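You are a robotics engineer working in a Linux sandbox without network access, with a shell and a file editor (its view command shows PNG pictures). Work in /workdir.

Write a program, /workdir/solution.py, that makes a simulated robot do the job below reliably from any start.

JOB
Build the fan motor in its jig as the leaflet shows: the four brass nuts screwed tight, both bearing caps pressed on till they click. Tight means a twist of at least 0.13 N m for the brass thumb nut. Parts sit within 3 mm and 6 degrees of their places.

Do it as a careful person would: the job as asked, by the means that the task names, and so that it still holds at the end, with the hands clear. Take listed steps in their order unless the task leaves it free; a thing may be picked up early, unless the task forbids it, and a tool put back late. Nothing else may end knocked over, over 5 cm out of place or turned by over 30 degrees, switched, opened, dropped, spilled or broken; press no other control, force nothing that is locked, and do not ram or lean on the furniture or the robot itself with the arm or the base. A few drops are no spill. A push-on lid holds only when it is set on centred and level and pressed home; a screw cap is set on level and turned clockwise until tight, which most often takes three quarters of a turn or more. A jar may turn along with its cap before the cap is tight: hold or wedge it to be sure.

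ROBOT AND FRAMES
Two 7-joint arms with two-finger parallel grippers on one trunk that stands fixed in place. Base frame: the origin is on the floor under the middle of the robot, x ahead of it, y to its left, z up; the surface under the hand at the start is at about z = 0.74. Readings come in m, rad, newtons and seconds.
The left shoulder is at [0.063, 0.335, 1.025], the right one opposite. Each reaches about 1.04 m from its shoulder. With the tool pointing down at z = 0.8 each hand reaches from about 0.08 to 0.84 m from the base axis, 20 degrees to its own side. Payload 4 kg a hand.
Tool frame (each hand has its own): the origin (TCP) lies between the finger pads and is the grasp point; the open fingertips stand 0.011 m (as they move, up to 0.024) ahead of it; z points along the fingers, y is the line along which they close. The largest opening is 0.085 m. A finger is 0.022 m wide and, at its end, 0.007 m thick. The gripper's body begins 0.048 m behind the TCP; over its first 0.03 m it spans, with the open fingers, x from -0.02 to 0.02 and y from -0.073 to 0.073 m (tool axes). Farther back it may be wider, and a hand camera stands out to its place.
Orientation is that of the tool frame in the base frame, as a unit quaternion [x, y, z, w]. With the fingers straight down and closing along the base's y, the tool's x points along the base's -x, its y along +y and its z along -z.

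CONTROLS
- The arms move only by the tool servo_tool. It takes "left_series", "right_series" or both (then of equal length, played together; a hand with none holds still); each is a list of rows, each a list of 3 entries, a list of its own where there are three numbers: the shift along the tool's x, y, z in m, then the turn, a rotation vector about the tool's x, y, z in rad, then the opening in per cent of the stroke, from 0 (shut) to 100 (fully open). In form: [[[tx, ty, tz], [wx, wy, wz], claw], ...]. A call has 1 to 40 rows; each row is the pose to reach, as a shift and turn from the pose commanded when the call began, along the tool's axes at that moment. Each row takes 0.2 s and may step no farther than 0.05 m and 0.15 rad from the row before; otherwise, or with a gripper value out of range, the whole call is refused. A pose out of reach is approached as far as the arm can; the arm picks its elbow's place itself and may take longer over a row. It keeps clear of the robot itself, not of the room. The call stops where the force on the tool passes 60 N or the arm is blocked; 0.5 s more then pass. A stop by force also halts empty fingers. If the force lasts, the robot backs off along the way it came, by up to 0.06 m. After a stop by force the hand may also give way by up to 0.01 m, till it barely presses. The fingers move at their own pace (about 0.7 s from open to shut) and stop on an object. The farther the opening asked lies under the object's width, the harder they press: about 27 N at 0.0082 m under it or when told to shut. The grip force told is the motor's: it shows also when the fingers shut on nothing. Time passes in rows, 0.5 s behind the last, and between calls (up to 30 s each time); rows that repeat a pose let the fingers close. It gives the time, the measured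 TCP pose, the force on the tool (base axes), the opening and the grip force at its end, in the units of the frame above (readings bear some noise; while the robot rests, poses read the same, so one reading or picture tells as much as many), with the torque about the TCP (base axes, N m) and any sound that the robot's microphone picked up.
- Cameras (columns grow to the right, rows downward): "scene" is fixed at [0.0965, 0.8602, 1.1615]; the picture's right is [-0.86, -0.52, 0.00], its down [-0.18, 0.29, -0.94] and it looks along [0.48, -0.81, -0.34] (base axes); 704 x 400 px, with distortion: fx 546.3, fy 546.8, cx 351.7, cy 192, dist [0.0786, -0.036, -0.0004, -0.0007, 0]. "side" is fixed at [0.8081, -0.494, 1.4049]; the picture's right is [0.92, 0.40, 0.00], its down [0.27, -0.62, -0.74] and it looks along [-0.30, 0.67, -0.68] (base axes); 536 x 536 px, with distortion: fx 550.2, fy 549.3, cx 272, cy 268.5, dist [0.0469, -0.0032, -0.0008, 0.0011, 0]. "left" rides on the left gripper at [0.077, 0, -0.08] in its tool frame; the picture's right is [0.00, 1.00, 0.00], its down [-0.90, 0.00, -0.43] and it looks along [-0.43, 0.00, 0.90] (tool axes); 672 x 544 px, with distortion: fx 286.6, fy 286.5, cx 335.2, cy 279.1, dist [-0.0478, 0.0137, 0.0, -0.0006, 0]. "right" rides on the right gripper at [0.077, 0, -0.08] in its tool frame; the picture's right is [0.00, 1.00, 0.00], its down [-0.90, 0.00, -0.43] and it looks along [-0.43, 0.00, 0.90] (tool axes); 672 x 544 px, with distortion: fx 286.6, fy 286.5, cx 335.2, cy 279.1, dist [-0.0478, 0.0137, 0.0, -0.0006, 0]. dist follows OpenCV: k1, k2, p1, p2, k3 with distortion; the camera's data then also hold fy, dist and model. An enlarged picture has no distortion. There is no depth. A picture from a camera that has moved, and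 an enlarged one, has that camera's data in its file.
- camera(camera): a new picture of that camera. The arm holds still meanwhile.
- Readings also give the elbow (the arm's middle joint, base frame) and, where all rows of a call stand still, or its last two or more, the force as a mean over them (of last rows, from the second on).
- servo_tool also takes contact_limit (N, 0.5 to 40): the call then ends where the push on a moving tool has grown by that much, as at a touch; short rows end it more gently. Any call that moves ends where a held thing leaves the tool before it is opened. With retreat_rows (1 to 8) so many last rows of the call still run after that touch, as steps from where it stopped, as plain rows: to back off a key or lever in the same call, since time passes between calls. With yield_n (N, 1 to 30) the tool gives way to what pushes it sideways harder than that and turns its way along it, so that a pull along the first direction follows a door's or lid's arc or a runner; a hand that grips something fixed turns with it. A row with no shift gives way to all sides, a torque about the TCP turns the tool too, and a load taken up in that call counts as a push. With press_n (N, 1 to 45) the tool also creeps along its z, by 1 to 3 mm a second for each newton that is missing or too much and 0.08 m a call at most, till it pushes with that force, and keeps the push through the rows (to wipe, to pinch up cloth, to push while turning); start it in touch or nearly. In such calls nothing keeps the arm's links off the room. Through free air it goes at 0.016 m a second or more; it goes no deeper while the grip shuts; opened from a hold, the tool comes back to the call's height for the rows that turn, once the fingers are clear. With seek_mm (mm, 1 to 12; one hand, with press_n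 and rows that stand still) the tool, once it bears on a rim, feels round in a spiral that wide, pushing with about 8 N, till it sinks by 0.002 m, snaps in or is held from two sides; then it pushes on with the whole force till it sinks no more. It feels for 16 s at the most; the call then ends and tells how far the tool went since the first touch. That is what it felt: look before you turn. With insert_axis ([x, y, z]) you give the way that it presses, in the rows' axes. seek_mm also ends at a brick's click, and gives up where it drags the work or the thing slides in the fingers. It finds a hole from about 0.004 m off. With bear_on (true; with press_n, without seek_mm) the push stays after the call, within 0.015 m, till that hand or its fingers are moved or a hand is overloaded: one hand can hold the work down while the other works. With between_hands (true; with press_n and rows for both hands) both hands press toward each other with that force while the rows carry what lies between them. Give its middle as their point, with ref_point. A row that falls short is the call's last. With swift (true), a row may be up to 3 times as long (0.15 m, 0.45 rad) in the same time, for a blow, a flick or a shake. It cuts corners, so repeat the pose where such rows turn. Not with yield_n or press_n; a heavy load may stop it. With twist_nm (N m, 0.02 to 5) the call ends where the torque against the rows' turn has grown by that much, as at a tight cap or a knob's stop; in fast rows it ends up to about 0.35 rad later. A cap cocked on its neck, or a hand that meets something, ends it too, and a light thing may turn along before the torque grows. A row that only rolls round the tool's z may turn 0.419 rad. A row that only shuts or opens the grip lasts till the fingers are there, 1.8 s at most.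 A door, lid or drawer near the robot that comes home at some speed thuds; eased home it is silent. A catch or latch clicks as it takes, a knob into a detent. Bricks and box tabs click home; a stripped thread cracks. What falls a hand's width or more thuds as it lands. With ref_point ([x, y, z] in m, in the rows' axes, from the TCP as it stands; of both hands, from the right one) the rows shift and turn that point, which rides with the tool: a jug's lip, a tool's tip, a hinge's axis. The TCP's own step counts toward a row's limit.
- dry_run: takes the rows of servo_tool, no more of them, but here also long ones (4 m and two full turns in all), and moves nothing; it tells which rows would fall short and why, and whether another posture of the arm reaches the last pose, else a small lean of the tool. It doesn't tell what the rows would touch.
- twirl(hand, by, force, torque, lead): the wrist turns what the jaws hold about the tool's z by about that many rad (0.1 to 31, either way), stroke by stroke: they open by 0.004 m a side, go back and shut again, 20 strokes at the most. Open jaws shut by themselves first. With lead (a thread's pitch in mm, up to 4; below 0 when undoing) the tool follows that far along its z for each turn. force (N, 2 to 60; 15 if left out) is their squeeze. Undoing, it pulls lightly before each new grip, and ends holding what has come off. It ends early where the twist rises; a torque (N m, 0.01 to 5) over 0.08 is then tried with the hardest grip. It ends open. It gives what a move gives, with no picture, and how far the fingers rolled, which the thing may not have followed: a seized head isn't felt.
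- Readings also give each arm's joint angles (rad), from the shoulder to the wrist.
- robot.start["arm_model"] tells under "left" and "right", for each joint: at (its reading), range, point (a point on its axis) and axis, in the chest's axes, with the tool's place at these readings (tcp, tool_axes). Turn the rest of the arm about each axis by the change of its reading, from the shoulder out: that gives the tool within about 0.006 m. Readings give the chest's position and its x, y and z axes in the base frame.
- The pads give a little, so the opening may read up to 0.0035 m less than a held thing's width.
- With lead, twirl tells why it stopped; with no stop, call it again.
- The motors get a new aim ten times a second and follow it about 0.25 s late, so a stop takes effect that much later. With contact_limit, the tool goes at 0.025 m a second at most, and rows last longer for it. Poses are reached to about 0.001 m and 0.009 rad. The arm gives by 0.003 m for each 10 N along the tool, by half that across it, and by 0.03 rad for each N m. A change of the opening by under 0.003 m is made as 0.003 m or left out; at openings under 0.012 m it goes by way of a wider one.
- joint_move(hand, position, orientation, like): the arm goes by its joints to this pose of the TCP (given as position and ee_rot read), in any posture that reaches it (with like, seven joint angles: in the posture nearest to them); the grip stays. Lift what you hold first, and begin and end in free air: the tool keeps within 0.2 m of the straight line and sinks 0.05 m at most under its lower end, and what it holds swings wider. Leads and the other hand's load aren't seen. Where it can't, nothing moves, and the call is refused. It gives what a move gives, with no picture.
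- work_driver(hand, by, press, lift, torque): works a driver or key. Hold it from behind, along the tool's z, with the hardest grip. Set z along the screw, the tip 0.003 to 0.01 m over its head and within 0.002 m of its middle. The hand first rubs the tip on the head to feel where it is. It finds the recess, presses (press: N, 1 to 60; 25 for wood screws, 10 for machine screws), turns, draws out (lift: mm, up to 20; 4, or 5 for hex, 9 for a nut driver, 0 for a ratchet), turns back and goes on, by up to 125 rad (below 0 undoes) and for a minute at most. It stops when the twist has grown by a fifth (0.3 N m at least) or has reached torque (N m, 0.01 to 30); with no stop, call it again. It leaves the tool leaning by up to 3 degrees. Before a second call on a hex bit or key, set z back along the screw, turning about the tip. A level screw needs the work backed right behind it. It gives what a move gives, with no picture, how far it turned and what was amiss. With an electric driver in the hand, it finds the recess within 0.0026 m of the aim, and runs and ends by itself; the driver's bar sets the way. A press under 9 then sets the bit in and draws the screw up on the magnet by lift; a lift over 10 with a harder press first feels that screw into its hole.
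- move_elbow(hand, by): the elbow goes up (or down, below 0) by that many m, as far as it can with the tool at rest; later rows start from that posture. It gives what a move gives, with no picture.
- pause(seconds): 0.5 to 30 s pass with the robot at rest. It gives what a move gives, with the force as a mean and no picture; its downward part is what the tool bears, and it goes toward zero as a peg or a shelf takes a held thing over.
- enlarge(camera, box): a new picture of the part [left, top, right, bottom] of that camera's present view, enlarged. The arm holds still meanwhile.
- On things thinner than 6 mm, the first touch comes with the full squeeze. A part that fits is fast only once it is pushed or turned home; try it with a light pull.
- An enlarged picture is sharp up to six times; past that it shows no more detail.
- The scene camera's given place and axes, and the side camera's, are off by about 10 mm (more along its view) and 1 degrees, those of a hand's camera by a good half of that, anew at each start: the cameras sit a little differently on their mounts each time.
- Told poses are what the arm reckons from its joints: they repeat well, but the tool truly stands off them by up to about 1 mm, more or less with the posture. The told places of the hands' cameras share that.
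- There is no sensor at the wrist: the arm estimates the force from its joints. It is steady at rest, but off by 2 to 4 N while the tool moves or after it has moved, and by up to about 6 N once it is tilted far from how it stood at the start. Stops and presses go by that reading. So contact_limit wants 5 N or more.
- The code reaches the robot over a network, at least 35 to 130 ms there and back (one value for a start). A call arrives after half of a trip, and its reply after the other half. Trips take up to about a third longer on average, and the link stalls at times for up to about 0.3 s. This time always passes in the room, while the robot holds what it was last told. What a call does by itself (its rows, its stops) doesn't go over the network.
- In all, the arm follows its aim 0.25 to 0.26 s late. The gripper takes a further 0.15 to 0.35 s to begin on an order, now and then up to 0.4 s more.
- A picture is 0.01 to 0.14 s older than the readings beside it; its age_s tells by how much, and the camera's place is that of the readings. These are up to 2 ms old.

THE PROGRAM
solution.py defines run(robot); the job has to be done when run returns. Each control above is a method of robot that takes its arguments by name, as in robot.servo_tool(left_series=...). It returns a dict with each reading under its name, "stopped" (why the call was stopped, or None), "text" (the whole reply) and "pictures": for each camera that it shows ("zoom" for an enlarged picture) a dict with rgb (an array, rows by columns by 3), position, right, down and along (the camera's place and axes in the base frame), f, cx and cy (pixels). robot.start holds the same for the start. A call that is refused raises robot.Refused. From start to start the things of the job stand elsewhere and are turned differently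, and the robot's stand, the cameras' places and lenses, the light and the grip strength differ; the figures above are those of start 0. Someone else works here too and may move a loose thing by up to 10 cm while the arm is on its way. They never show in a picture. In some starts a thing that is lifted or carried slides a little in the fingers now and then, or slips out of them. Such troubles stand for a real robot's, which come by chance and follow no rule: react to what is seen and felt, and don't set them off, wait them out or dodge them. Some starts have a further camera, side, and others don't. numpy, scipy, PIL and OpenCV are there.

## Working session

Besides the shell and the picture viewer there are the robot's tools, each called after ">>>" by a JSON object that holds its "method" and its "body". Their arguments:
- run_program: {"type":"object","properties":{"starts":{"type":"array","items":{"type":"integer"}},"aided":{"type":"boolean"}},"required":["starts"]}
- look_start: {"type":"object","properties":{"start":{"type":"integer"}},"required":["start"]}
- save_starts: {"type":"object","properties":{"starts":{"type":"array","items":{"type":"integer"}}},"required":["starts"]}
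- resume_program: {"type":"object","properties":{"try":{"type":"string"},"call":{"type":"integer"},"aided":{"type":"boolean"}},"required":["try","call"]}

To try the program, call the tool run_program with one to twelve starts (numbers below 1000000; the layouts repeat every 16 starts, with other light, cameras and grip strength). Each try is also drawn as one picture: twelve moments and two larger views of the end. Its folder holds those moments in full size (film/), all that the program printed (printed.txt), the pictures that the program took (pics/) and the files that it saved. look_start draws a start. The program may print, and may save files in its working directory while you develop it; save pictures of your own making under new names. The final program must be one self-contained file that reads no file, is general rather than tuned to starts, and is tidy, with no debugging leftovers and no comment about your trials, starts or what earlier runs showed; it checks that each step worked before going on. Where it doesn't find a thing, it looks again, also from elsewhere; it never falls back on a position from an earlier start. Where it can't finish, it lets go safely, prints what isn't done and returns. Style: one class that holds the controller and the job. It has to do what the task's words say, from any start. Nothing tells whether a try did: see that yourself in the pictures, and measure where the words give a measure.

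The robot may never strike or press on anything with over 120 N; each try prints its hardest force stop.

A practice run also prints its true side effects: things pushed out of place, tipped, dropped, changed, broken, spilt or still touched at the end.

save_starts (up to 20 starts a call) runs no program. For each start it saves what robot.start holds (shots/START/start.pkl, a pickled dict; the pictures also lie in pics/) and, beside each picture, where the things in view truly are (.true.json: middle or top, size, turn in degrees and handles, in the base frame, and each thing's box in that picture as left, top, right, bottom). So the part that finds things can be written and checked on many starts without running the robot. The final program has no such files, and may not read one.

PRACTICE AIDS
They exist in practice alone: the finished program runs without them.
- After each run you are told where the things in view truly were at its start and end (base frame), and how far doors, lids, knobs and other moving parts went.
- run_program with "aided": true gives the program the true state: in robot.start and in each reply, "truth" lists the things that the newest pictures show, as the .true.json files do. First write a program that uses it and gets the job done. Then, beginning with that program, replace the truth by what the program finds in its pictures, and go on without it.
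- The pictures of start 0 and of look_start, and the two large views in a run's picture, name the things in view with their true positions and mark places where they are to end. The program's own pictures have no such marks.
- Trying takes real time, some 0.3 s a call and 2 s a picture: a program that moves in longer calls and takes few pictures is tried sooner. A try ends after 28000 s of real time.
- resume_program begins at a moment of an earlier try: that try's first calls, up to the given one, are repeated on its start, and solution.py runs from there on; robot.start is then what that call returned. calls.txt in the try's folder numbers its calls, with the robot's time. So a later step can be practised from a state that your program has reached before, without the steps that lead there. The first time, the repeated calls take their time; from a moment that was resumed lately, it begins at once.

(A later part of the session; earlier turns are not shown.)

```bash
cd /workdir && cat src/40_find.py src/50_plan.py src/60_handle.py
```

```text
    # ------------------------------------------------------------------ finding the parts

    @staticmethod
    def is_mat(rgb):
        red, green, blue = np.moveaxis(rgb, -1, 0)
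        return (green > 1.04 * red + 1) & (green > 0.98 * blue) & (blue > 0.7 * red)

    def colour(self, view, kind, pose):
        """Hue, saturation and brightness of a part's top, with the light's cast taken out."""
        z, radii = LOOKS[kind][:2]
        radius = {"studded bell": 35, "front bell": 33, "rotor": 13}.get(kind, np.mean(radii))
        pixels = self.project(view, apply(pose, arc(radius, z)[:, :3]))
        rgb = np.median(sample(view.rgb, pixels), axis=0) / self.arms[view.hand].mat * MAT_TINT
        hue, saturation, value = cv2.cvtColor(np.float32([[rgb]]), cv2.COLOR_RGB2HSV)[0, 0]
        return wrap(hue, 360), saturation, value

    def colour_fits(self, view, kind, pose, shaded=False):
        ranges = LOOKS[kind][2:4] if shaded else LOOKS[kind][2:]
        return all(low <= value <= high
                   for value, (low, high) in zip(self.colour(view, kind, pose), ranges))

    def detect(self, view, kinds):
        """Every place in the view where a part of these kinds seems to stand on the bench."""
        cell, level = 0.6, self.bench + 10
        rgb, places = self.plan_view(view, level, cell)
        field, sightings = self.edge_field(self.slopes(rgb)), []
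        screens = [(thing.kind, thing.pose) for thing in self.motor()
                   if thing.kind in SQUARE + ("jig",)]
        for kind in kinds:
            z, radii = LOOKS[kind][:2]
            growth = (view.pose[2, 3] - level) / (view.pose[2, 3] - self.bench - z)
            score = self.correlate(field, np.vstack([arc(growth * r, 0) for r in radii]), cell)
            for peak in self.peaks(score, 21, 4 if kind in LARGE else 10):
                top = self.on_plane(view, self.project(view, places[peak]), self.bench + z)
                pose = upright(top - z * UP)
                if score[peak] < 0.2 or not self.colour_fits(view, kind, pose):
                    continue
                if kind in SQUARE:
                    turns = [pose @ frame(turn=a * UP) for a in np.arange(0, QUARTER, 0.06)]
                    pose = self.search(view, kind, turns, 3)
                pose, support = self.refine([view], kind, pose, (2, 0.5, 0, 0.05), screens)
                rim = self.project(view, apply(pose, arc(radii[-1], z)[:, :3]))
                shown = (sample(np.ones(view.rgb.shape[:2], np.float32), rim) == 1).mean()
                merit = support * score[peak]
                if support > 0.6 and shown > 0.7 and merit > (0.2 if kind in LARGE else 0.31):
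                    sightings.append(Record(kind=kind, pose=pose, merit=merit))
        return sightings

    def register(self, views):
        """Brings the list of loose parts up to date with what the views show."""
        kinds = sorted({step.kind for step in STEPS[self.done:]})
        parts = [part for view in views for part in self.detect(view, kinds)]
        parts.sort(key=lambda part: (part.kind not in LARGE, -part.merit))
        for seen in parts: self.note("  seen", seen.kind, seen.pose[:2, 3], seen.merit)  # DEV
        parts, self.loose = parts + self.loose, []
        for part in parts:
            if all(norm(part.pose[:2, 3] - other.pose[:2, 3]) > self.radius(other.kind) + 5
                   for other in self.loose + self.motor()):
                self.loose.append(part)

    @staticmethod
    def radius(kind):
        if kind == "jig":
            return JIG_HALF[0]
        return HALF_SIDE if kind in SQUARE else PROFILES[kind][-1][0]

    @staticmethod
    def height(kind):
        return {"studded bell": 80, "stator": 36}.get(kind, max(z for _, z in PROFILES[kind]))

    def map_scenery(self, views):
        """Takes whatever is neither mat nor part for an obstacle; the leaflet leans away."""
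        cell = 4.0
        x, y = np.meshgrid(np.arange(-340, 400, cell), np.arange(-560, 560, cell))
        places = np.dstack([x, y, 0 * x]) + (*self.jig[:2, 3], self.bench)
        free, taken = np.zeros((2,) + x.shape, bool)
        for view in views:
            mat = self.is_mat(cv2.GaussianBlur(view.rgb, (0, 0), 1.5)).astype(np.float32)
            other = 1 - mat
            for thing in self.motor() + self.loose:
                points = self.hull(thing.kind)
                pixels = self.project(view, apply(thing.pose, np.r_[points, points * [1, 1, 0]]))
                shape = cv2.convexHull(pixels.clip(-5e3, 5e3).astype(np.int32))
                cv2.fillConvexPoly(other, shape, 0)
            free |= sample(mat, self.project(view, places)) > 0.5
            taken |= sample(other, self.project(view, places)) > 0.5
        taken = ndimage.binary_opening(taken & ~free, np.ones((3, 3)))
        slope = 1.75 * cell * ndimage.distance_transform_edt(~free)
        self.mat = places[free][::3]
        places[..., 2] += np.where(x > 100, slope.clip(0, 260), np.minimum(4 * slope, 48))
        self.scenery = places[taken]

    def survey(self, shift=(0, 0)):
        views = self.scan(shift)
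        for hand, arm in self.arms.items():
            pixels = np.vstack([view.rgb[::4, ::4] for view in views if view.hand == hand])
            arm.mat = np.median(pixels[self.is_mat(pixels)], axis=0)
        self.register(views)
        self.map_scenery(views)

    # ------------------------------------------------------------------ room to move

    def seat(self, step, turn=0.0):
        """The pose of a step's part in the motor, which has a little play in the jig."""
        return self.jig @ self.stack @ upright(step.place, turn)

    def motor(self, built=None):
        """The jig and the parts that are fitted so far."""
        return [Record(kind="jig", pose=self.jig)] + [
            Record(kind=step.kind, pose=self.seat(step)) for step in STEPS[:built or self.done]]

    def hull(self, kind):
        """Points on the top and the edges of a shape."""
        ticks = np.arange(-68, 69, 4.0)
        grid = np.stack(np.meshgrid(ticks, ticks), -1).reshape(-1, 2)
        top = np.c_[grid, self.surface(kind, grid)]
        return np.vstack([top[top[:, 2] > 0], self.outline(kind, np.array([1e3, 0, 0]))[::2, :3]])

    def obstacles(self, but=None, built=None):
        """Points on all that stands about; the loose rotor tips easily and gets a wider berth."""
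        clouds = [self.scenery]
        for thing in self.motor(built) + self.loose:
            points = self.hull(thing.kind)
            if thing.kind == "rotor" and any(thing is part for part in self.loose):
                points += 4 * unit(points * [1, 1, 0])
            if thing is not but:
                clouds.append(apply(thing.pose, points))
        return np.vstack(clouds)

    def clearances(self, points, pose, opening, hollow=True):
        """How far the points keep from each section of the hand, from the pads to the camera."""
        pad, tip = opening / 2, self.fingertip(opening)
        back, front, inner, outer, end = np.array([
            (-11, 11, pad, pad + 7.3, tip), (-8, 8, pad, pad + 13.3, tip - 6),
            (-19.5, 19.5, pad, pad + 13, tip - 36), (-14, 14, pad, pad + 30, tip - 40),
            (-14, 14, 15, min(pad + 43, 74), tip - 55), (-14, 14, 0, min(pad + 56, 74), -48),
            (-38, 38, 0, 38, -85), (-55, 98, 0, 16, -80)]).T[..., None]
        x, y, z = apply(inv(pose), points[norm(points[:, :2] - pose[:2, 3], axis=1) < 125]).T
        gaps = [back - x, x - front, hollow * inner - abs(y), abs(y) - outer, z - end]
        return np.maximum.reduce(gaps).min(axis=1, initial=50)

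    def grip(self, kind, lean, aside=0):
        """The tool's pose in the frame of a part that it takes with this lean."""
        width, height = GRIPS[kind]
        offset = aside or min(25 * np.tan(lean), 12 if kind in SQUARE else 6)
        crossing = (height + (11 - offset) * np.sin(lean)) * UP
        return tool_frame(crossing, 0, lean) @ frame((offset, 0, -self.fingertip(width)))

    def stance(self, hand, kind, pose, grip, points, gap, rise):
        """The best way round to hold a part at this pose, with a cost for crowding."""
        middle = apply(pose, (0, 0, min(self.height(kind), 50)))
        points = points[(norm(points[:, :2] - middle[:2], axis=1) < 140)
                        & (points[:, 2] > pose[2, 3] + GRIPS[kind][1] - 0.5)]
        best = Record(cost=np.inf)
        for turn in np.arange(0, 6.28, QUARTER if kind in SQUARE else QUARTER / 8):
            turned = pose @ frame(turn=turn * UP)
            tool = turned @ grip
            if not (self.reaches(hand, tool) and self.reaches(hand, shifted(tool, rise * UP))):
                continue
            room = self.clearances(points, tool, min(GRIPS[kind][0] + 2 * gap, 85))
            ray = unit((tool @ self.arms[hand].mount)[:3, 3] + 25 * UP - middle)
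            along = (points - middle) @ ray
            hidden = ((along > 25) & (norm(np.cross(points - middle, ray), axis=1) < 9)).any()
            cost = ((np.maximum(7 - room, 0) ** 2).sum() / 16 + 20 * (room.min() < 0) + 2 * hidden
                    + 0.2 * self.twist(hand, tool) ** 2)
            if cost < best.cost:
                best = Record(cost=cost, pose=turned)
                best.room = room.min()  # DEV
        return best

    def plan(self, part, goal, rise, built=None):
        """Chooses the hand and the grip with which to bring a loose part to the goal."""
        points, best = self.obstacles(part, built), Record(cost=np.inf, part=part)
        leans = (0, 0.05, 0.1, 0.15, 0.21, 0.28, 0.36, 0.45, 0.55, 0.65)
        for (lean, aside), hand in product([*product(leans, [0]), *product(leans[:7], (-5, 5))],
                                           HANDS):
            cost = 20 * lean + 1.5 * abs(aside)
            if cost < best.cost:
                grip = self.grip(part.kind, lean, aside)
                pick = self.stance(hand, part.kind, part.pose, grip, points, GAP, 50)
                place = self.stance(hand, part.kind, goal, grip, points, 2, rise)
                cost += pick.cost + place.cost
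            if cost < best.cost:
                best = Record(cost=cost, part=part, hand=hand, lean=lean, grip=grip,
                              width=GRIPS[part.kind][0], pose=pick.pose, goal=place.pose)
                best.room = pick.room  # DEV
        return best

    def travel(self, hand, goal, opening=None):
        """Takes the hand to the goal, or as low over it as is clear, passing over all things.

        A part is carried low, and the fingers go to a new opening only once they are clear.
        """
        arm, points, margin = self.arms[hand], self.obstacles(), 15
        widths = {self.width(hand), opening or self.width(hand)}

        def room(pose):
            gap = min(self.clearances(points, pose, width, hollow=False).min() for width in widths)
            if self.held:
                foot = (pose @ self.held.pose)[:3, 3]
                size = self.radius(self.held.kind) * (1.31 if self.held.kind in SQUARE else 1)
                gaps = np.maximum(norm((points - foot)[:, :2], axis=1) - size, foot[2] - points[:, 2])
                gap = min(gap, gaps.min(), foot[2] - self.bench - 5)
            return gap

        way, floor = self.sweep(hand, goal), []
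        for pose in way:
            z = min(arm.aim[2, 3], goal[2, 3])
            while (gap := room(at_height(pose, z))) < margin:
                z += max(margin - gap, 4)
            floor.append(z)
        floor[0], floor[-1] = max(floor[0], arm.aim[2, 3]), max(floor[-1], goal[2, 3])
        along = np.array([norm(pose[:2, 3] - goal[:2, 3]) for pose in way])
        crest = np.minimum(np.maximum.accumulate(floor), np.maximum.accumulate(floor[::-1])[::-1])
        crest = (crest - 1.5 * abs(along - along[:, None])).max(axis=1)
        if not self.held:
            crest = np.maximum(crest, [pose[2, 3] for pose in way])
        path = [self.within_reach(hand, at_height(pose, z))
                for pose, z in zip(way + [goal], [*crest, floor[-1]])]
        if floor[0] > arm.aim[2, 3] + 1:
            self.move(hand, self.within_reach(hand, at_height(arm.aim, floor[0])), step=30)
        arm.opening = opening or arm.opening
        if self.move(hand, *path, step=30 if self.held else 40, hold=1)["stopped"]:
            raise RuntimeError(f"the {hand} hand was stopped on its way")

    # ------------------------------------------------------------------ close looks

    def span(self, kind, pose):
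        """Points that frame a shape in a picture."""
        size, top = self.radius(kind), self.height(kind)
        return apply(pose, [(*size * corner, z) for corner in CORNERS for z in (0, top)])

    def coarser(self, view, factor):
        rgb = cv2.resize(view.rgb, None, fx=factor, fy=factor, interpolation=cv2.INTER_AREA)
        return Record(**{**vars(view), "rgb": rgb, "slopes": self.slopes(rgb), "f": view.f * factor,
                         "centre": (view.centre + 0.5) * factor - 0.5})

    def locate(self, view, kind, guesses, span, slack=(2, 0.5, 0, 0.03), screens=None):
        """Finds a shape near the guessed poses, allowing for what hides it."""
        if screens is None:
            screens = [(thing.kind, thing.pose) for thing in self.motor()
                       if norm((thing.pose - guesses[0])[:3, 3]) > 4 or thing.kind != kind]
            if self.held:
                screens.append((self.held.kind, view.tool @ self.held.pose))
        if kind == "nut":   # its knurl has to blur into a plain rim
            view = self.coarser(view, min(1.5 / self.scale(view, guesses[0][:3, 3]), 1))
        pose = self.search(view, kind, guesses, span, screens)
        pose, support = self.refine([view], kind, pose, slack, screens)
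        self.note("  locate", kind, pose[:3, 3] - guesses[0][:3, 3], 1e3 * wrap(yaw_of(pose) - yaw_of(guesses[0])), support)  # DEV
        return pose, support

    def housing(self):
        """The uppermost of the square parts in the jig, or the empty jig."""
        return [thing for thing in self.motor() if thing.kind in SQUARE + ("jig",)][-1]

    def sight_motor(self, view):
        """Brings the motor's place in the jig, and that of its shaft's end, up to date."""
        housing = self.housing()
        turns = [housing.pose @ frame(turn=a * UP) for a in (0, -0.02, 0.02, -0.04, 0.04, -0.06)]
        pose, support = self.locate(view, housing.kind, turns, 4)
        if support < 0.4:
            return False
        self.stack = at_height(inv(self.jig) @ pose, 0)
        if any(thing.kind == "rotor" for thing in self.motor()):
            upright_end = self.jig @ self.stack @ frame(SHAFT_END * UP)
            pose, support = self.locate(view, "shaft", [upright_end], 4, (2, 0.1, 0, 0))
            if support > 0.55:
                self.sway = (pose - upright_end)[:3, 3] * [1, 1, 0]
        return True

    def gauge(self, view, play):
        """Measures how the held part sits in the fingers; gives how far it has slid down.

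        For a small part a slide looks much like a level shift, so only shifts up to `play` count
        as such.
        """
        held = self.held
        guess, soft = view.tool @ held.pose, held.kind == "felt ring"
        squash = np.diag([1, min((view.width + 0.6) / GRIPS[held.kind][0], 1) if soft else 1, 1, 1])
        guesses = [shifted(guess, -slide * UP) @ squash for slide in np.arange(-6, 15, 1.5)]
        tilt = {"rotor": 0.006}.get(held.kind, 0.02 * (held.kind in SQUARE))
        pose, support = self.locate(view, held.kind, guesses, 1.3, (2, 1.5, tilt, 0.05), screens=())
        if support < (0.45 if soft else 0.35):
            raise RuntimeError(f"the {held.kind} does not sit right in the fingers")
        pose = pose @ inv(squash)
        shift = (pose - guess)[:3, 3]
        if held.kind not in LARGE:
            ray = apply(pose, 0.8 * self.height(held.kind) * UP) - view.pose[:3, 3]
            shift, ahead = shift - ray * shift[2] / ray[2], guess[:3, 0]
            if abs(shift @ ahead) > play:
                shift = shift - ray * (shift @ ahead) / (ray @ ahead)
            pose = shifted(guess, shift)
        self.note("  gauge", held.kind, (inv(guess) @ pose)[:3, 3], 1e3 * Rotation.from_matrix((inv(guess) @ pose)[:3, :3]).as_rotvec(), support)  # DEV
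        held.pose = inv(view.tool) @ pose
        return -shift[2]

    # ------------------------------------------------------------------ taking and putting down

    def park(self, hand):
        if norm((self.rest_pose(hand) - self.tool(hand))[:3, 3]) > 5:
            self.travel(hand, self.rest_pose(hand))

    def engage(self, hand):
        """Makes this the working hand, with its elbow up and the other one out of the way."""
        self.park(*set(HANDS) - {hand})
        self.hand, self.jig = hand, self.arms[hand].jig
        if abs(self.joints(hand)[4]) > 0.5:
            self.travel(hand, self.arms[hand].aim)
            self.command("move_elbow", hand=hand, by=0.3)
            self.arms[hand].aim = self.tool(hand)

    def approach(self, plan):
        """Finds the part once more from close by and lowers the open fingers round it."""
        hand, kind, arm = plan.hand, plan.part.kind, self.arms[plan.hand]
        self.note("PICK", kind, hand, plan.lean, plan.cost, plan.pose[:3, 3], tilt_of(plan.pose), plan.room)  # DEV
        self.engage(hand)
        self.last_kind, self.last_seen = kind, plan.pose[:3, 3]
        guess = shifted(plan.pose, (self.jig[2, 3] - self.bench) * UP)
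        way = guess[:3, 2] if tilt_of(guess) < LYING else UP
        hover = shifted(guess @ plan.grip, (self.height(kind) - GRIPS[kind][1] + 20) * way)
        above = self.vantage(hand, guess[:3, 3], yaw_of(hover), plan.lean, 130, 0.1)
        try:
            for lookout in (hover, above):
                self.travel(hand, lookout, opening=plan.width + 2 * GAP)
                view = self.shoot(hand, self.span(kind, guess), 20)
                pose, support = self.locate(view, kind, [guess], 8)
                if support > 0.5:
                    break
            else:
                raise RuntimeError(f"the {kind} is no longer where it was seen")
            if lookout is above:
                self.travel(hand, hover)
        finally:
            self.loose = [other for other in self.loose if other is not plan.part]
        tool = pose @ plan.grip
        self.move(hand, self.within_reach(hand, shifted(tool, (arm.aim - tool)[2, 3] * way)))
        self.move(hand, tool, step=5, contact_limit=TOUCH)
        short = (self.tool(hand) - tool)[:3, 3]
        if norm(short) > 3:
            raise RuntimeError(f"the fingers did not get round the {kind}")
        return Record(kind=kind, origin=pose, pose=inv(shifted(tool, short * UP)) @ pose)

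    def take(self, plan):
        hand, part = plan.hand, self.approach(plan)
        if part.kind == "felt ring":
            self.pinch(hand, plan.width)
        else:
            self.set_grip(hand, 0)
            if abs(self.width(hand) + 0.4 - plan.width) > 1.5:
                raise RuntimeError(f"the fingers missed the {part.kind}")
        self.note("  gripped", part.kind, self.width(hand), self.squeeze(hand))  # DEV
        self.held, part.width = part, self.width(hand)

    def lift(self):
        """Lifts the held part a little; gives a picture of it in the fingers."""
        hand, held = self.hand, self.held
        self.move(hand, shifted(self.arms[hand].aim, 12 * UP), step=6, hold=1)
        return self.shoot(hand, self.span(held.kind, self.tool(hand) @ held.pose), 20)

    def pick(self, plan):
        self.take(plan)
        if self.gauge(self.lift(), 1.6) > (20 if plan.part.kind == "rotor" else 2.5):
            raise RuntimeError(f"the {plan.part.kind} slid in the fingers as it was lifted")

    def carry(self, *poses, **options):
        """Moves the held part through these poses; gives its height over the last one."""
        self.move(self.hand, *(pose @ inv(self.held.pose) for pose in poses), **options)
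        return (self.tool(self.hand) @ self.held.pose - poses[-1])[2, 3]

    def release(self):
        self.held = None
        self.set_grip(self.hand, self.width(self.hand) + 6)
        self.move(self.hand, shifted(self.arms[self.hand].aim, 16 * UP), step=6, hold=1)

    def free_spot(self, kind):
        """A pose on the bare mat, with room round it, that both hands reach easily."""
        room = cKDTree(self.obstacles()[:, :2]).query(self.mat[:, :2])[0]
        cost = (norm(self.mat[:, :2] - (500, 0), axis=1)
                + 20 * np.maximum(1.3 * self.radius(kind) + 32 - room, 0)
                + 20 * np.maximum(120 - norm(self.mat - self.jig[:3, 3], axis=1), 0))
        return upright(self.mat[cost.argmin()])

    def best_turn(self, goal, rise, grip):
        """The goal of the held part, turned so that the hand has the most room there."""
        stance = self.stance(self.hand, self.held.kind, goal, grip, self.obstacles(), GAP, rise)
        if stance.cost == np.inf:
            raise RuntimeError(f"the hand cannot bring the {self.held.kind} there")
        return stance.pose

    def set_down(self, pose):
        held, self.last_seen = self.held, pose[:3, 3]
        self.note("SET DOWN", held.kind, pose[:3, 3])  # DEV
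        if norm((self.tool(self.hand) @ held.pose - pose)[:2, 3]) > 3:
            self.travel(self.hand, shifted(pose, 15 * UP) @ inv(held.pose))
        self.carry(shifted(pose, -0.7 * UP), step=3, contact_limit=TOUCH)
        self.release()
        self.loose.insert(0, Record(kind=held.kind, pose=pose))
```

```bash
cd /workdir && cat src/65_fallen.py src/70_fit.py src/80_job.py src/90_run.py
```

```text
    # ------------------------------------------------------------------ fallen parts

    def middle(self, kind, pose):
        return apply(pose, (ROTOR_BODY if kind == "rotor" else self.height(kind) / 2) * UP)

    def ways_to_lie(self, kind, place):
        """The poses in which a part may have come to rest there: standing, and on its side."""
        if kind in SQUARE:
            return [[upright(place, yaw) for yaw in np.arange(0, QUARTER, 0.08)]]
        yaws, dips = np.arange(0, 3.1, 0.26), [0]
        if kind == "rotor":
            yaws, dips = np.arange(0, 6.28, 0.09), [0, 0.27, -0.44]
        to_foot = frame(-self.middle(kind, np.eye(4)))
        return [[upright(place)],
                [upright(place + self.radius(kind) * UP, yaw) @ frame(turn=(0, QUARTER + dip, 0))
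                 @ to_foot for yaw, dip in product(yaws, dips)]]

    def ground(self, places, things):
        """The height of whatever a part would land on at these places."""
        return np.max([np.full(len(places), self.bench)] + [
            thing.pose[2, 3] + self.surface(thing.kind, apply(inv(thing.pose), places))
            for thing in things], axis=0)

    def confirm(self, views, kind, pose, screens):
        """Fits a pose freely to the three views that show it best."""
        slack = (4, 6, 0.15, 0.15)
        counts = [len(self.visible_edges(view, kind, pose, screens)) for view in views]
        views = [views[index] for index in np.argsort(counts)[-3:]]
        pose, _ = self.refine([view.coarse for view in views], kind, pose, slack, screens)
        pose, support = self.refine(views, kind, pose, slack, screens)
        return pose, support * any(self.colour_fits(view, kind, pose, True) for view in views)

    def spot_fallen(self, views, kind, near):
        """The poses of all parts of this kind that lie about `near`, in any way and on anything."""
        things = self.motor() + [part for part in self.loose if part.kind != kind]
        screens = [(thing.kind, thing.pose) for thing in things if thing.kind in SQUARE + ("jig",)]
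        span = max(12, 0.8 * self.radius(kind))
        ticks = np.arange(-105, 110, 1.2 * span)
        places = np.stack(np.meshgrid(ticks, ticks, [0.0]), -1).reshape(-1, 3) + near
        places[:, 2] = self.ground(places, [thing for thing in things if thing.kind != "rotor"])
        for view in views:
            view.coarse = self.coarser(view, 0.5)
        found = []
        for place in places:
            outward = unit((place - self.jig[:3, 3]) * [1, 1, 0])
            view = max(views, key=lambda view: unit(view.pose[:3, 3] - place) @ (UP + 0.4 * outward))
            patch = self.project(view, place + np.vstack([arc(r, 5)[:, :3] for r in (3, 6, 9)]))
            if self.is_mat(sample(view.rgb, patch)).mean() > 0.85:
                continue
            for guesses in self.ways_to_lie(kind, place):
                pose = self.search(view, kind, guesses, span)
                pose, support = self.refine([view], kind, pose, (3, 3, 0.1, 0.1), screens)
                if support > 0.5:
                    found.append(self.confirm(views, kind, pose, screens))
        poses, taken = [], [self.middle(thing.kind, thing.pose) for thing in things[1:]]
        taken += [self.seat(step)[:3, 3] for step in STEPS if step.kind == kind]
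        apart = np.array([1, 1, kind in LARGE])
        for pose, support in sorted(found, key=lambda fit: -fit[1]):
            middle = self.middle(kind, pose)
            if support > 0.45: self.note("  fallen?", kind, middle - self.jig[:3, 3], tilt_of(pose), support)  # DEV
            if support > 0.65 and all(norm((middle - other) * apart) > 9 for other in taken):
                poses.append(pose)
                taken.append(middle)
        return poses

    def find_fallen(self, kind, near):
        """Looks closely at a place where a part went astray."""
        near = np.r_[near[:2], self.bench + 16]
        self.engage("left" if near[1] > 0 else "right")
        views = self.circle(self.hand, near + np.c_[80 * CORNERS, np.zeros(4)], 165)
        poses = self.spot_fallen(views, kind, near)
        for pose in poses[:self.needed(kind)][::-1]:
            if tilt_of(pose) < (0.04 if kind in SQUARE else 0.15):
                pose = upright(pose[:3, 3], yaw_of(pose))
                pose = at_height(pose, self.bench) if pose[2, 3] < self.bench + 4 else pose
            self.note("FOUND", kind, pose[:3, 3], pose[:3, 2])  # DEV
            self.forget(kind, pose)
            self.loose.insert(0, Record(kind=kind, pose=pose))

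    def forget(self, kind, pose):
        self.loose = [part for part in self.loose
                      if part.kind != kind or norm((part.pose - pose)[:2, 3]) > 14]

    def plan_lying(self, part):
        """Chooses how to take a part that lies on its side.

        A ring is taken across its axis with the hand leaning one way, to be leant the other way
        afterward. Where there is no room for that, it is first moved, held by its faces.
        """
        kind, radius, axis = part.kind, self.radius(part.kind), part.pose[:3, 2]
        points, best = self.obstacles(part), Record(cost=np.inf)
        if kind == "rotor":
            corner = apply(part.pose, ROTOR_NECK * UP)
            corner[2] = max(corner[2] - 12, self.bench + 1)
            ends = [self.swing_up(part.pose)[index] for index in (3, 6, -1)]
            ways = [(0, lean, lean, 11 - 14 * abs(lean)) for lean in (0, 0.15, -0.2, 0.3, 0.5)]
        else:
            corner, ends = self.middle(kind, part.pose) + (1 - radius) * UP, [40 * UP]
            ways = [(0, 0.65, -0.6, 6.5), (0, -0.6, 0.65, 6.5), (0, -0.4, 0.85, 8)] + [
                (QUARTER, lean, lean, ahead) for lean in (0, 0.2, 0.4) for ahead in (6, 11, 15)]
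        for (turn, lean, after, ahead), flip, hand in product(ways, (0, np.pi), HANDS):
            heading, side = np.arctan2(axis[1], axis[0]) + turn + flip, 1 if lean >= 0 else -1
            width = self.height(kind) if turn else GRIPS[kind][0]
            tool = (tool_frame(apply(upright(corner, heading), (-side * ahead, 0, 0)), heading, lean)
                    @ frame((11 * side, 0, -self.fingertip(width))))
            poses = [tool] + [shifted(tool, end) for end in ends]
            if all(self.reaches(hand, pose) for pose in poses):
                room = min(self.clearances(points, pose, width + 2 * GAP).min() for pose in poses)
                cost = (max(7 - room, 0) + 20 * (room < 0) + 5 * turn + 3 * abs(max(lean, after))
                        + 0.2 * self.twist(hand, tool) ** 2)
                if cost < best.cost:
                    best = Record(cost=cost, part=part, hand=hand, lean=lean, after=after,
                                  grip=inv(part.pose) @ tool, width=width, pose=part.pose)
                    best.room = room  # DEV
        if best.cost == np.inf:
            raise RuntimeError(f"the fallen {kind} is out of reach")
        return best

    def turn_over(self, part):
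        """Takes a ring that lies on its side and puts it on a free spot, turned onto its face."""
        plan = self.plan_lying(part)
        self.take(plan)
        self.lift()
        held, tip = self.held, self.fingertip(plan.width)
        tool = tool_frame((0, 0, 0), 0, plan.after)
        rims = np.vstack([arc(self.radius(part.kind), z) for z in (0, self.height(part.kind))])
        points = apply(tool, np.r_[apply(held.pose, rims[:, :3]), [(11, 0, tip), (-11, 0, tip)]])
        foot = np.r_[points[:-2, :2].mean(0), points[:, 2].min() - 1]
        spot = self.best_turn(self.free_spot("rotor"), 30, shifted(tool, -foot))
        self.set_down(spot @ shifted(tool, -foot) @ held.pose)
        self.loose.pop(0)
        self.find_fallen(part.kind, spot[:3, 3])

    @staticmethod
    def swing_up(pose):
        """The shifts of a lying rotor's neck as it is swung upright on its other end."""
        neck, ahead = apply(pose, ROTOR_NECK * UP), unit(pose[:3, 2] * [1, 1, 0])
        pivot = apply(pose, ROTOR_BODY * UP) - 51 * ahead - 23 * UP
        angles = np.linspace(np.arcsin((neck - pivot)[2] / ROTOR_NECK) + 0.25, QUARTER, 10)
        return [pivot + ROTOR_NECK * (np.cos(a) * ahead + np.sin(a) * UP) - neck for a in angles]

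    def raise_rotor(self, part):
        """Holds the lying rotor so lightly by its long end that it can swing upright."""
        plan = self.plan_lying(part)
        hand, held = plan.hand, self.approach(plan)
        start, neck = self.arms[hand].aim, apply(held.pose, ROTOR_NECK * UP)
        self.set_grip(hand, 4.5)
        self.move(hand, *(shifted(start, shift) for shift in self.swing_up(held.origin)), step=6)
        self.set_grip(hand, 0)
        if self.width(hand) < 6:
            raise RuntimeError("the rotor slipped out as it was raised")
        tool = self.tool(hand)
        held.origin = upright(apply(tool, neck) - ROTOR_NECK * UP, yaw_of(tool))
        self.held, held.pose, held.width = held, inv(tool) @ held.origin, self.width(hand)
        view = self.lift()
        guesses = [view.tool @ held.pose @ frame((ROTOR_NECK - slide) * UP, (0, tilt, 0))
                   @ frame(-ROTOR_NECK * UP)
                   for tilt, slide in product(np.arange(-0.3, 0.3, 0.02), range(-6, 10, 3))]
        pose, support = self.locate(view, "rotor", guesses, 4, (2, 2, 0.03, 0), screens=())
        if support < 0.45:
            raise RuntimeError("the rotor did not swing upright")
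        held.pose = inv(view.tool) @ pose

    # ------------------------------------------------------------------ fitting

    def line_up(self, step, turn):
        """Shows the held part and the motor in one picture; gives the part's place from it."""
        hand, held = self.hand, self.held
        over = self.seat(step, turn) @ frame((0, 0, step.entry - step.place[2] + 15))
        for back in (self.radius(held.kind), self.radius(held.kind) + 25):
            self.travel(hand, over @ frame((-back, 0, 0)) @ inv(held.pose))
            housing = self.housing()
            view = self.shoot(hand, np.vstack([self.span(held.kind, self.tool(hand) @ held.pose),
                                               self.span(housing.kind, housing.pose)]), 3)
            self.gauge(view, 0.8)
            if self.sight_motor(view):
                self.offered, self.last_seen = step, over[:3, 3]
                return self.seat(step, turn)
        raise RuntimeError("the motor is not seen in its jig")

    def feel_round(self, centre):
        """Sinks the held part slowly in a widening spiral, till it is in or pushes back."""
        shares = np.linspace(0, 1, 30)
        poses = [centre @ frame((radius * np.cos(a), 0.7 * radius * np.sin(a), z),
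                                0.012 * np.sin(1.6 * a) * UP)
                 for radius, a, z in zip(np.interp(shares, (0, 0.6, 1), (0.4, 1.3, 0.3)),
                                         26 * shares, 0.5 - 5 * shares)]
        self.play({self.hand: [pose @ inv(self.held.pose) for pose in poses]}, contact_limit=TOUCH)

    def insert(self, step, turn):
        """Lowers the held part into its place, feeling for the way where it catches."""
        entry = step.entry - step.place[2]
        home = {"nut": 6.8, "blue cap": 5, "black cap": 5}.get(step.kind, 2.5)
        past = 1.0 if step.kind == "felt ring" else 4.0
        for offsets in (((0, 0), (0, 0)), ((0, 0), (1.2, 0), (-1.2, 0)), ((0, 1), (0, -1))):
            seat = self.line_up(step, turn)
            sway = self.sway * (step.kind != "nut")

            def way(height):
                return shifted(seat, height * UP + sway * np.clip((height - entry + 7) / 4, 0, 1))

            height = (self.arms[self.hand].aim @ self.held.pose - seat)[2, 3]
            self.carry(way(max(height, entry + 10)), step=14)
            height = self.carry(way(entry + 4), step=5, contact_limit=TOUCH)
            for offset in (*offsets, None):
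                marks = [mark for mark in (entry - 3, entry - 7) if 0 < mark < height]
                height = self.carry(*map(way, [*marks, -past]), step=2.5, contact_limit=TOUCH) - past
                self.note("  touch", (inv(seat) @ self.tool(self.hand) @ self.held.pose)[:3, 3], self.reading[f"{self.hand}_ft_force"])  # DEV
                if height < home:
                    return
                if offset:
                    self.carry(way(height + 1) @ frame((*offset, 0)))
                    self.feel_round(way(height) @ frame((*offset, 0)))
                    self.note("  felt round", offset, not self.reading["stopped"])  # DEV
                    height -= 5
        raise RuntimeError(f"the {step.kind} does not go down into its place")

    def press_cap(self):
        """Presses the held cap on till it clicks, with the fingertips where it slides in them."""
        hand, arm = self.hand, self.arms[self.hand]
        if "snap" not in self.sounds:
            self.move(hand, shifted(arm.aim, -20 * UP), step=1.5, contact_limit=28)
        self.release()
        for force in (30, 40):
            if "snap" in self.sounds:
                break
            over = arm.aim
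            self.set_grip(hand, 13)
            self.move(hand, shifted(over, -32 * UP), step=1.5, contact_limit=force)
            self.move(hand, over, step=6, hold=1)
        if "snap" not in self.sounds:
            raise RuntimeError("the cap did not click")

    def screw_nut(self, step):
        """Runs the nut down in long, light strokes and has the wrist tighten it."""
        hand, arm = self.hand, self.arms[self.hand]
        middle = at_height(self.tool(hand) @ self.held.pose, self.seat(step)[2, 3] + 7.5)[:3, 3]
        outward = self.bearing_from_shoulder(hand, middle)
        for lean in np.arange(0, 0.3, 0.01):
            pose = tool_frame(middle, outward, lean) @ frame((0, 0, 2.5 - self.fingertip(18)))
            if self.reaches(hand, pose):
                break
        self.held = None
        self.set_grip(hand, 25)
        self.move(hand, *self.sweep(hand, pose))
        neutral = arm.roll_sense * self.joints(hand)[6]
        self.note("  screw", lean, neutral, np.array(self.reading[f"{hand}_joint angles"]))  # DEV

        def roll(start, end):
            angles = np.linspace(start, end, int(abs(end - start) / 0.41) + 2)
            if self.play({hand: [pose @ frame(turn=a * UP) for a in angles]})["stopped"]:
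                raise RuntimeError("the hand was stopped while it turned the nut")

        angle = 0.0
        for _ in range(round(NUT_TURNS * np.pi / STROKE)):
            roll(angle, neutral - STROKE)
            self.set_grip(hand, 14)
            if self.width(hand) < 16:
                raise RuntimeError("the nut has left its stud")
            angle = neutral + STROKE
            roll(neutral - STROKE, angle)
            self.set_grip(hand, 25)
        roll(angle, 0.0)
        for count, torque in enumerate(TORQUES):
            self.command("twirl", hand=hand, by=1.5 * max(count - 1, 1), lead=PITCH, torque=torque)
            tight = "torque asked for" in (self.reading["stopped"] or "")
            arm.aim, arm.opening = self.tool(hand), self.width(hand)
            self.move(hand, *self.sweep(hand, pose))
            if tight and count:
                break
        self.move(hand, self.within_reach(hand, shifted(pose, 16 * UP)), step=6, hold=1)
        if not tight:
            raise RuntimeError("the nut did not come tight")

    def is_home(self, step, pose):
        return pose is not None and (pose - self.seat(step))[2, 3] < 2.7 and tilt_of(pose) < 0.08

    def inspect(self, step, twists):
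        """Where the step's part is seen over its place, if at all.

        The hand looks from these directions in turn; None stands for where it is.
        """
        hand, seat, found = self.hand, self.seat(step), None
        outward = self.bearing_from_shoulder(hand, seat[:3, 3])
        for twist in twists:
            if twist is not None:
                self.travel(hand, self.vantage(hand, seat[:3, 3], outward + twist, 0.1, 60, 0.5), 60)
            housing = self.housing()
            view = self.shoot(hand, np.vstack([self.span(housing.kind, housing.pose)[4:],
                                               self.span(step.kind, seat)]), 5)
            if step.kind in SQUARE:
                pose, support = self.locate(view, step.kind, [seat], 4, (2, 3, 0.03, 0.05))
            else:
                self.sight_motor(view)
                seat = self.seat(step)
                heights = [shifted(seat, z * UP) for z in range(10)]
                pose, support = self.locate(view, step.kind, heights, 1, (0.5, 2, 0.02, 0))
            self.note("  inspect", step.kind, (pose - seat)[:3, 3], tilt_of(pose), support, np.array(self.colour(view, step.kind, pose)))  # DEV
            if support > 0.58 and self.colour_fits(view, step.kind, pose, shaded=True):
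                found = upright(pose[:3, 3], yaw_of(pose))
                if self.is_home(step, pose):
                    break
        return found

    # ------------------------------------------------------------------ the job

    def needed(self, kind):
        return sum(step.kind == kind for step in STEPS[self.done:])

    def stock(self, kind):
        """The likeliest loose parts of this kind, as many as are still needed."""
        return [part for part in self.loose if part.kind == kind][:self.needed(kind)]

    def take_stock(self):
        """Looks over the bench, from new places for as long as a part is missing."""
        for shift in ((0, 0), (-70, -70), (70, 70), (-70, 70), (70, -70)):
            self.survey(shift)
            self.note("STOCK", [(part.kind, *np.rint(part.pose[:2, 3]).astype(int).tolist()) for part in self.loose])  # DEV
            if all(len(self.stock(kind)) == self.needed(kind) for kind in GRIPS):
                return

    def comb_bench(self, kind):
        """Seeks a missing part from afar, and then from close by all over the mat."""
        self.park(self.hand)
        self.take_stock()
        places = [self.jig[:3, 3] + (x, y, 0)
                  for x, y in product((-170, 0, 130), range(-360, 361, 180))]
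        for place in sorted(places, key=lambda place: norm(place - self.last_seen)):
            if self.stock(kind):
                return
            self.find_fallen(kind, place)

    def clear_round_jig(self):
        """Moves aside the parts that the growing motor would put out of reach."""
        for part in [part for kind in GRIPS if kind not in LARGE for part in self.stock(kind)]:
            spot = self.free_spot(part.kind)
            plan = self.plan(part, spot, 40)
            if self.plan(part, spot, 40, built=len(STEPS)).cost > plan.cost + AWKWARD:
                self.pick(plan)
                self.set_down(plan.goal)

    def fetch(self, step):
        """Picks up the step's part; gives its place in the motor, turned to suit the hand."""
        kind, seat = step.kind, self.seat(step)
        rise = max(step.entry, 90 if kind == "rotor" else 60) - step.place[2] + 20
        for _ in range(3):
            for part in [part for part in self.stock(kind) if tilt_of(part.pose) > LYING][:1]:
                if kind == "rotor":
                    self.raise_rotor(part)
                    return self.best_turn(seat, rise, inv(self.held.pose))
                self.turn_over(part)
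        plans = [self.plan(part, seat, rise) for part in self.stock(kind)
                 if tilt_of(part.pose) < LYING]
        if not plans:
            raise RuntimeError(f"no {kind} stands ready")
        plan = min(plans, key=lambda plan: plan.cost - plan.part.pose[2, 3])
        if plan.cost > AWKWARD:
            relay = self.plan(plan.part, self.free_spot(kind), 40)
            if relay.cost + AWKWARD / 2 < plan.cost:
                self.pick(relay)
                self.set_down(relay.goal)
                plan = self.plan(self.loose[0], seat, rise)
        if plan.cost == np.inf:
            raise RuntimeError(f"the {kind} is out of reach")
        self.pick(plan)
        return plan.goal

    def fit(self, step):
        """Does one step of the leaflet, going on from where an earlier attempt left the part."""
        pose = None
        if self.offered is step:
            self.engage("left" if self.jig[1, 3] > 0 else "right")
            pose = self.inspect(step, (0, 1.2))
        if pose is not None:
            self.forget(step.kind, pose)
        if pose is not None and step.kind in FASTENED:
            self.take(self.plan(Record(kind=step.kind, pose=pose), pose, 20))
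        elif self.is_home(step, pose):
            return
        else:
            if pose is not None:
                self.loose.insert(0, Record(kind=step.kind, pose=pose))
            if not self.stock(step.kind):
                self.comb_bench(step.kind)
            self.offered, self.sounds = None, ""
            self.insert(step, yaw_of(self.fetch(step)) - yaw_of(self.seat(step)))
        if step.kind == "nut":
            self.screw_nut(step)
        elif step.kind in FASTENED:
            self.press_cap()
        else:
            self.release()
        if not self.is_home(step, self.inspect(step, (None, 0, 1.2, -1.2))):
            raise RuntimeError(f"the {step.kind} is not seen in its place")

    def withdraw(self):
        """Puts back what the working hand holds and takes both hands clear of the work."""
        if self.held:
            with suppress(RuntimeError):
                self.set_down(self.held.origin)
        self.release()
        for hand in sorted(HANDS, key=lambda hand: hand != self.hand):
            self.park(hand)

    def recover(self):
        """Finds out how things lie after something has gone wrong."""
        self.withdraw()
        for hand in HANDS:
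            self.straighten(hand)
        self.survey()
        self.find_fallen(self.last_kind, self.last_seen)

    def persist(self, action, *arguments):
        """Tries an action till it works, recovering between the attempts."""
        for attempt in range(1, ATTEMPTS + 1):
            try:
                if attempt > 1:
                    self.recover()
                return action(*arguments)
            except (RuntimeError, self.robot.Refused) as trouble:
                self.note("TROUBLE", trouble)  # DEV
                if attempt == ATTEMPTS:
                    raise
                print(f"Trying again: {trouble}.")

    def build(self):
        try:
            for hand in HANDS:
                self.straighten(hand)
            self.find_jig()
            self.calibrate_hands()
            self.take_stock()
            self.persist(self.clear_round_jig)
            for step in STEPS:
                self.persist(self.fit, step)
                self.done += 1
            print("The fan motor is built.")
        except (RuntimeError, self.robot.Refused) as trouble:
            self.note("GAVE UP", traceback.format_exc())  # DEV
            print(f"Stopped: {trouble}. Not fitted:",
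                  ", ".join(step.kind for step in STEPS[self.done:]))
        if self.jig is not None:
            with suppress(RuntimeError, self.robot.Refused):
                self.withdraw()


def run(robot):
    FanMotorBuilder(robot).build()
```

```bash
cd /workdir && cat dev/p4.py dev/hooks.py dev/off.py dev/res.py dev/lg.sh dev/build.sh; ls runs | tail -15; df -h . | tail -1; nproc
```

```text
def run(robot):
    robot=Spy(robot); b=robot.b=FanMotorBuilder(robot)
    try: b.build()
    except Exception: b.note("CRASH",traceback.format_exc())
    b.note("END",b.done)

    # DEV hooks
    def note(self, *a):
        print("%.0f#%d" % (self.reading["clock"], self.robot.n), *[np.round(x, 2).tolist() if isinstance(x, (np.ndarray, float, np.floating)) else x for x in a], file=self.robot.out, flush=True)


import pickle, sys, traceback
class Spy:
    def __init__(s, robot):
        s.r = robot; s.start = robot.start; s.Refused = robot.Refused; s.n = 0; s.b = None; s.big = {}
        s.out = open("log.txt", "w"); s.pk = open("log.pkl", "wb")
    def __getattr__(s, name):
        def f(**k):
            r = getattr(s.r, name)(**k); s.n += 1
            rec = dict(n=s.n, name=name, args=k, stack=[x.name for x in traceback.extract_stack()[-9:-1]],
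                       reply={a: b for a, b in r.items() if a != "pictures"},
                       pics={c: {a: b for a, b in p.items() if a != "rgb"} for c, p in r["pictures"].items()})
            if s.b is not None:
                rec["state"] = {a: b for a, b in vars(s.b).items() if a not in ("robot", "arms", "reading", "views") and not (a in ("scenery", "mat") and s.big.get(a) is b)}
                s.big = dict(vars(s.b))
                rec["arms"] = {h: {a: b for a, b in vars(m).items() if a != "lens"} for h, m in s.b.arms.items()}
            pickle.dump(rec, s.pk); s.pk.flush()
            odd = {a: b for a, b in r.items() if not a.startswith(("left_", "right_", "chest")) and a not in ("text", "clock", "pictures", "truth", "taken") and b is not None and "joints allow" not in a}
            if odd and name != "enlarge": print("   >#%d" % s.n, name, odd, file=s.out, flush=True)
            return r
        return f
# offline helpers: load builder code + a run's log
import sys,glob,json,pickle,numpy as np,cv2,types
np.set_printoptions(precision=2,suppress=True,linewidth=200)
src=''.join(open(f).read() for f in sorted(glob.glob('/workdir/src/[0-8]*.py')))+open('/workdir/dev/hooks.py').read()
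open('/tmp/built.py','w').write(src); exec(compile(src,'/tmp/built.py','exec'),globals())
def builder(start=0):
    st=pickle.load(open(f'/workdir/shots/{start%16}/start.pkl','rb'))
    return FanMotorBuilder(types.SimpleNamespace(start=st,n=0,out=sys.stdout))
def pic(f):
    p=json.load(open(f[:-3]+'json')); p['rgb']=cv2.imread(f)[...,::-1].copy(); return p
def records(run):
    out=[]; f=open(run+'/log.pkl','rb')
    while True:
        try: out.append(pickle.load(f))
        except Exception: break
    fs=iter(sorted(glob.glob(run+'/pics/*zoom.png'),key=lambda s:int(s.split('/')[-1].split('_')[0]))); last=None; big={}
    for r in out:
        if 'clock' in r['reply']: last=r['reply']
        r['reading']=last
        for k in ('scenery','mat'):
            if k in r.get('state',{}): big[k]=r['state'][k]
        if 'state' in r: r['state'].update(big)
        if r['name']=='enlarge': r['file']=next(fs,None)
    return out
def restore(b,r):
    for h,d in r['arms'].items(): vars(b.arms[h]).update(d)
    vars(b).update(r['state'])
    if r['reading']: b.reading=r['reading']
def view_of(b,r,keep=False):
    if not keep: restore(b,r)
    elif r['reading']: b.reading=r['reading']
    return b.make_view(r['args']['camera'],pic(r['file']))
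def draw(b,v,items,k=2,crop=None,screens=()):
    im=cv2.resize(v.rgb,None,fx=k,fy=k,interpolation=cv2.INTER_CUBIC).clip(0,255).astype('u1'); allp=[]
    for kind,pose in items:
        e=b.visible_edges(v,kind,pose,[s for s in screens if s[1] is not pose])
        if len(e)==0: continue
        px,n=b.edge_pixels(v,pose,e); o,w=b.match(v,px,n,1.5); allp.append(px)
        for p,ok in zip(px,(w>0)&(abs(o)<1.2)): cv2.circle(im,tuple(int(x) for x in np.rint(((p+.5)*k-.5)*16)),14,(0,255,0) if ok else (255,0,255),-1,cv2.LINE_AA,4)
    if crop and allp:
        a=np.vstack(allp)*k; c=(a.min(0)+a.max(0))/2; h=np.ptp(a,axis=0).max()/2+10*k
        im=cv2.resize(cv2.getRectSubPix(im,(int(2*h),int(2*h)),tuple(map(float,c))),(crop,crop),interpolation=cv2.INTER_AREA)
    return im
def sheet(ims,cols,out='/workdir/dev/a.png',labels=None):
    ims=[np.ascontiguousarray(i) for i in ims]
    for i,l in zip(ims,labels or []): cv2.putText(i,str(l),(3,14),0,.45,(255,255,0),1,cv2.LINE_AA)
    while len(ims)%cols: ims.append(np.zeros_like(ims[0]))
    cv2.imwrite(out,np.vstack([np.hstack(ims[i:i+cols]) for i in range(0,len(ims),cols)])[...,::-1])
# res.py RUN N probe.py : build solution.py that resumes after call N with the builder's state
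from off import *
import base64,zlib,os
run='runs/'+sys.argv[1]; R=records(run); n=int(sys.argv[2]); r=R[min(n,len(R)-1)]
lens={h:{k:v for k,v in json.load(open(f'{run}/pics/000_{h}.json')).items()} for h in HANDS}
blob=base64.b64encode(zlib.compress(pickle.dumps((r['state'],r['arms'],lens,R[n-1]['reading'])))).decode()
open('/tmp/probe.py','w').write(f'''
import base64,zlib
def resumed(robot):
    state,arms,lens,reading=pickle.loads(zlib.decompress(base64.b64decode("{blob}")))
    robot=Spy(robot); b=robot.b=FanMotorBuilder.__new__(FanMotorBuilder); b.scenery=np.zeros((0,3)); vars(b).update(state); b.robot=robot; b.reading=reading
    b.arms={{h:Record(**arms[h],lens=dict(lens[h],rgb=np.zeros((544,672,3)))) for h in HANDS}}
    for h in HANDS: b.arms[h].aim=b.tool(h)
    return b
'''+open(sys.argv[3]).read())
os.system('dev/build.sh /tmp/probe.py')
#!/bin/bash
# short log of a run
grep -v -e '  seen' -e STOCK -e '^  File' -e '^    [a-z~^]' /workdir/runs/$1/log.txt | sed -E "s/, 'stopped in row.*//; s/the force on the tool changed by as much.*/CONTACT/; s/; the commanded pose.*//; s/servo_tool \{'stopped': .stopped in//; s/the twist at the wrist rose to the torque asked for/TORQUE/; s/(\.[0-9][0-9])[0-9]{5,}/\1/g" | grep -v 'CONTACT$' | cut -c1-${2:-200}
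#!/bin/bash
# build.sh probe.py : dev build with hooks ; build.sh final : clean build
cd /workdir
if [ "$1" = final ]; then cat src/*.py | grep -v '# DEV$' > solution.py; else cat src/[0-8]*.py dev/hooks.py $1 > solution.py; fi
python3 -m py_compile solution.py && wc -l solution.py
017_start18
017_start20
017_start21
017_start39
018_start29
022_start17
022_start18
022_start22
022_start26
022_start27
022_start29
022_start30
022_start35
022_start39
022_start40
/dev/vda        252G  3.0G   79G   4% /
2
```

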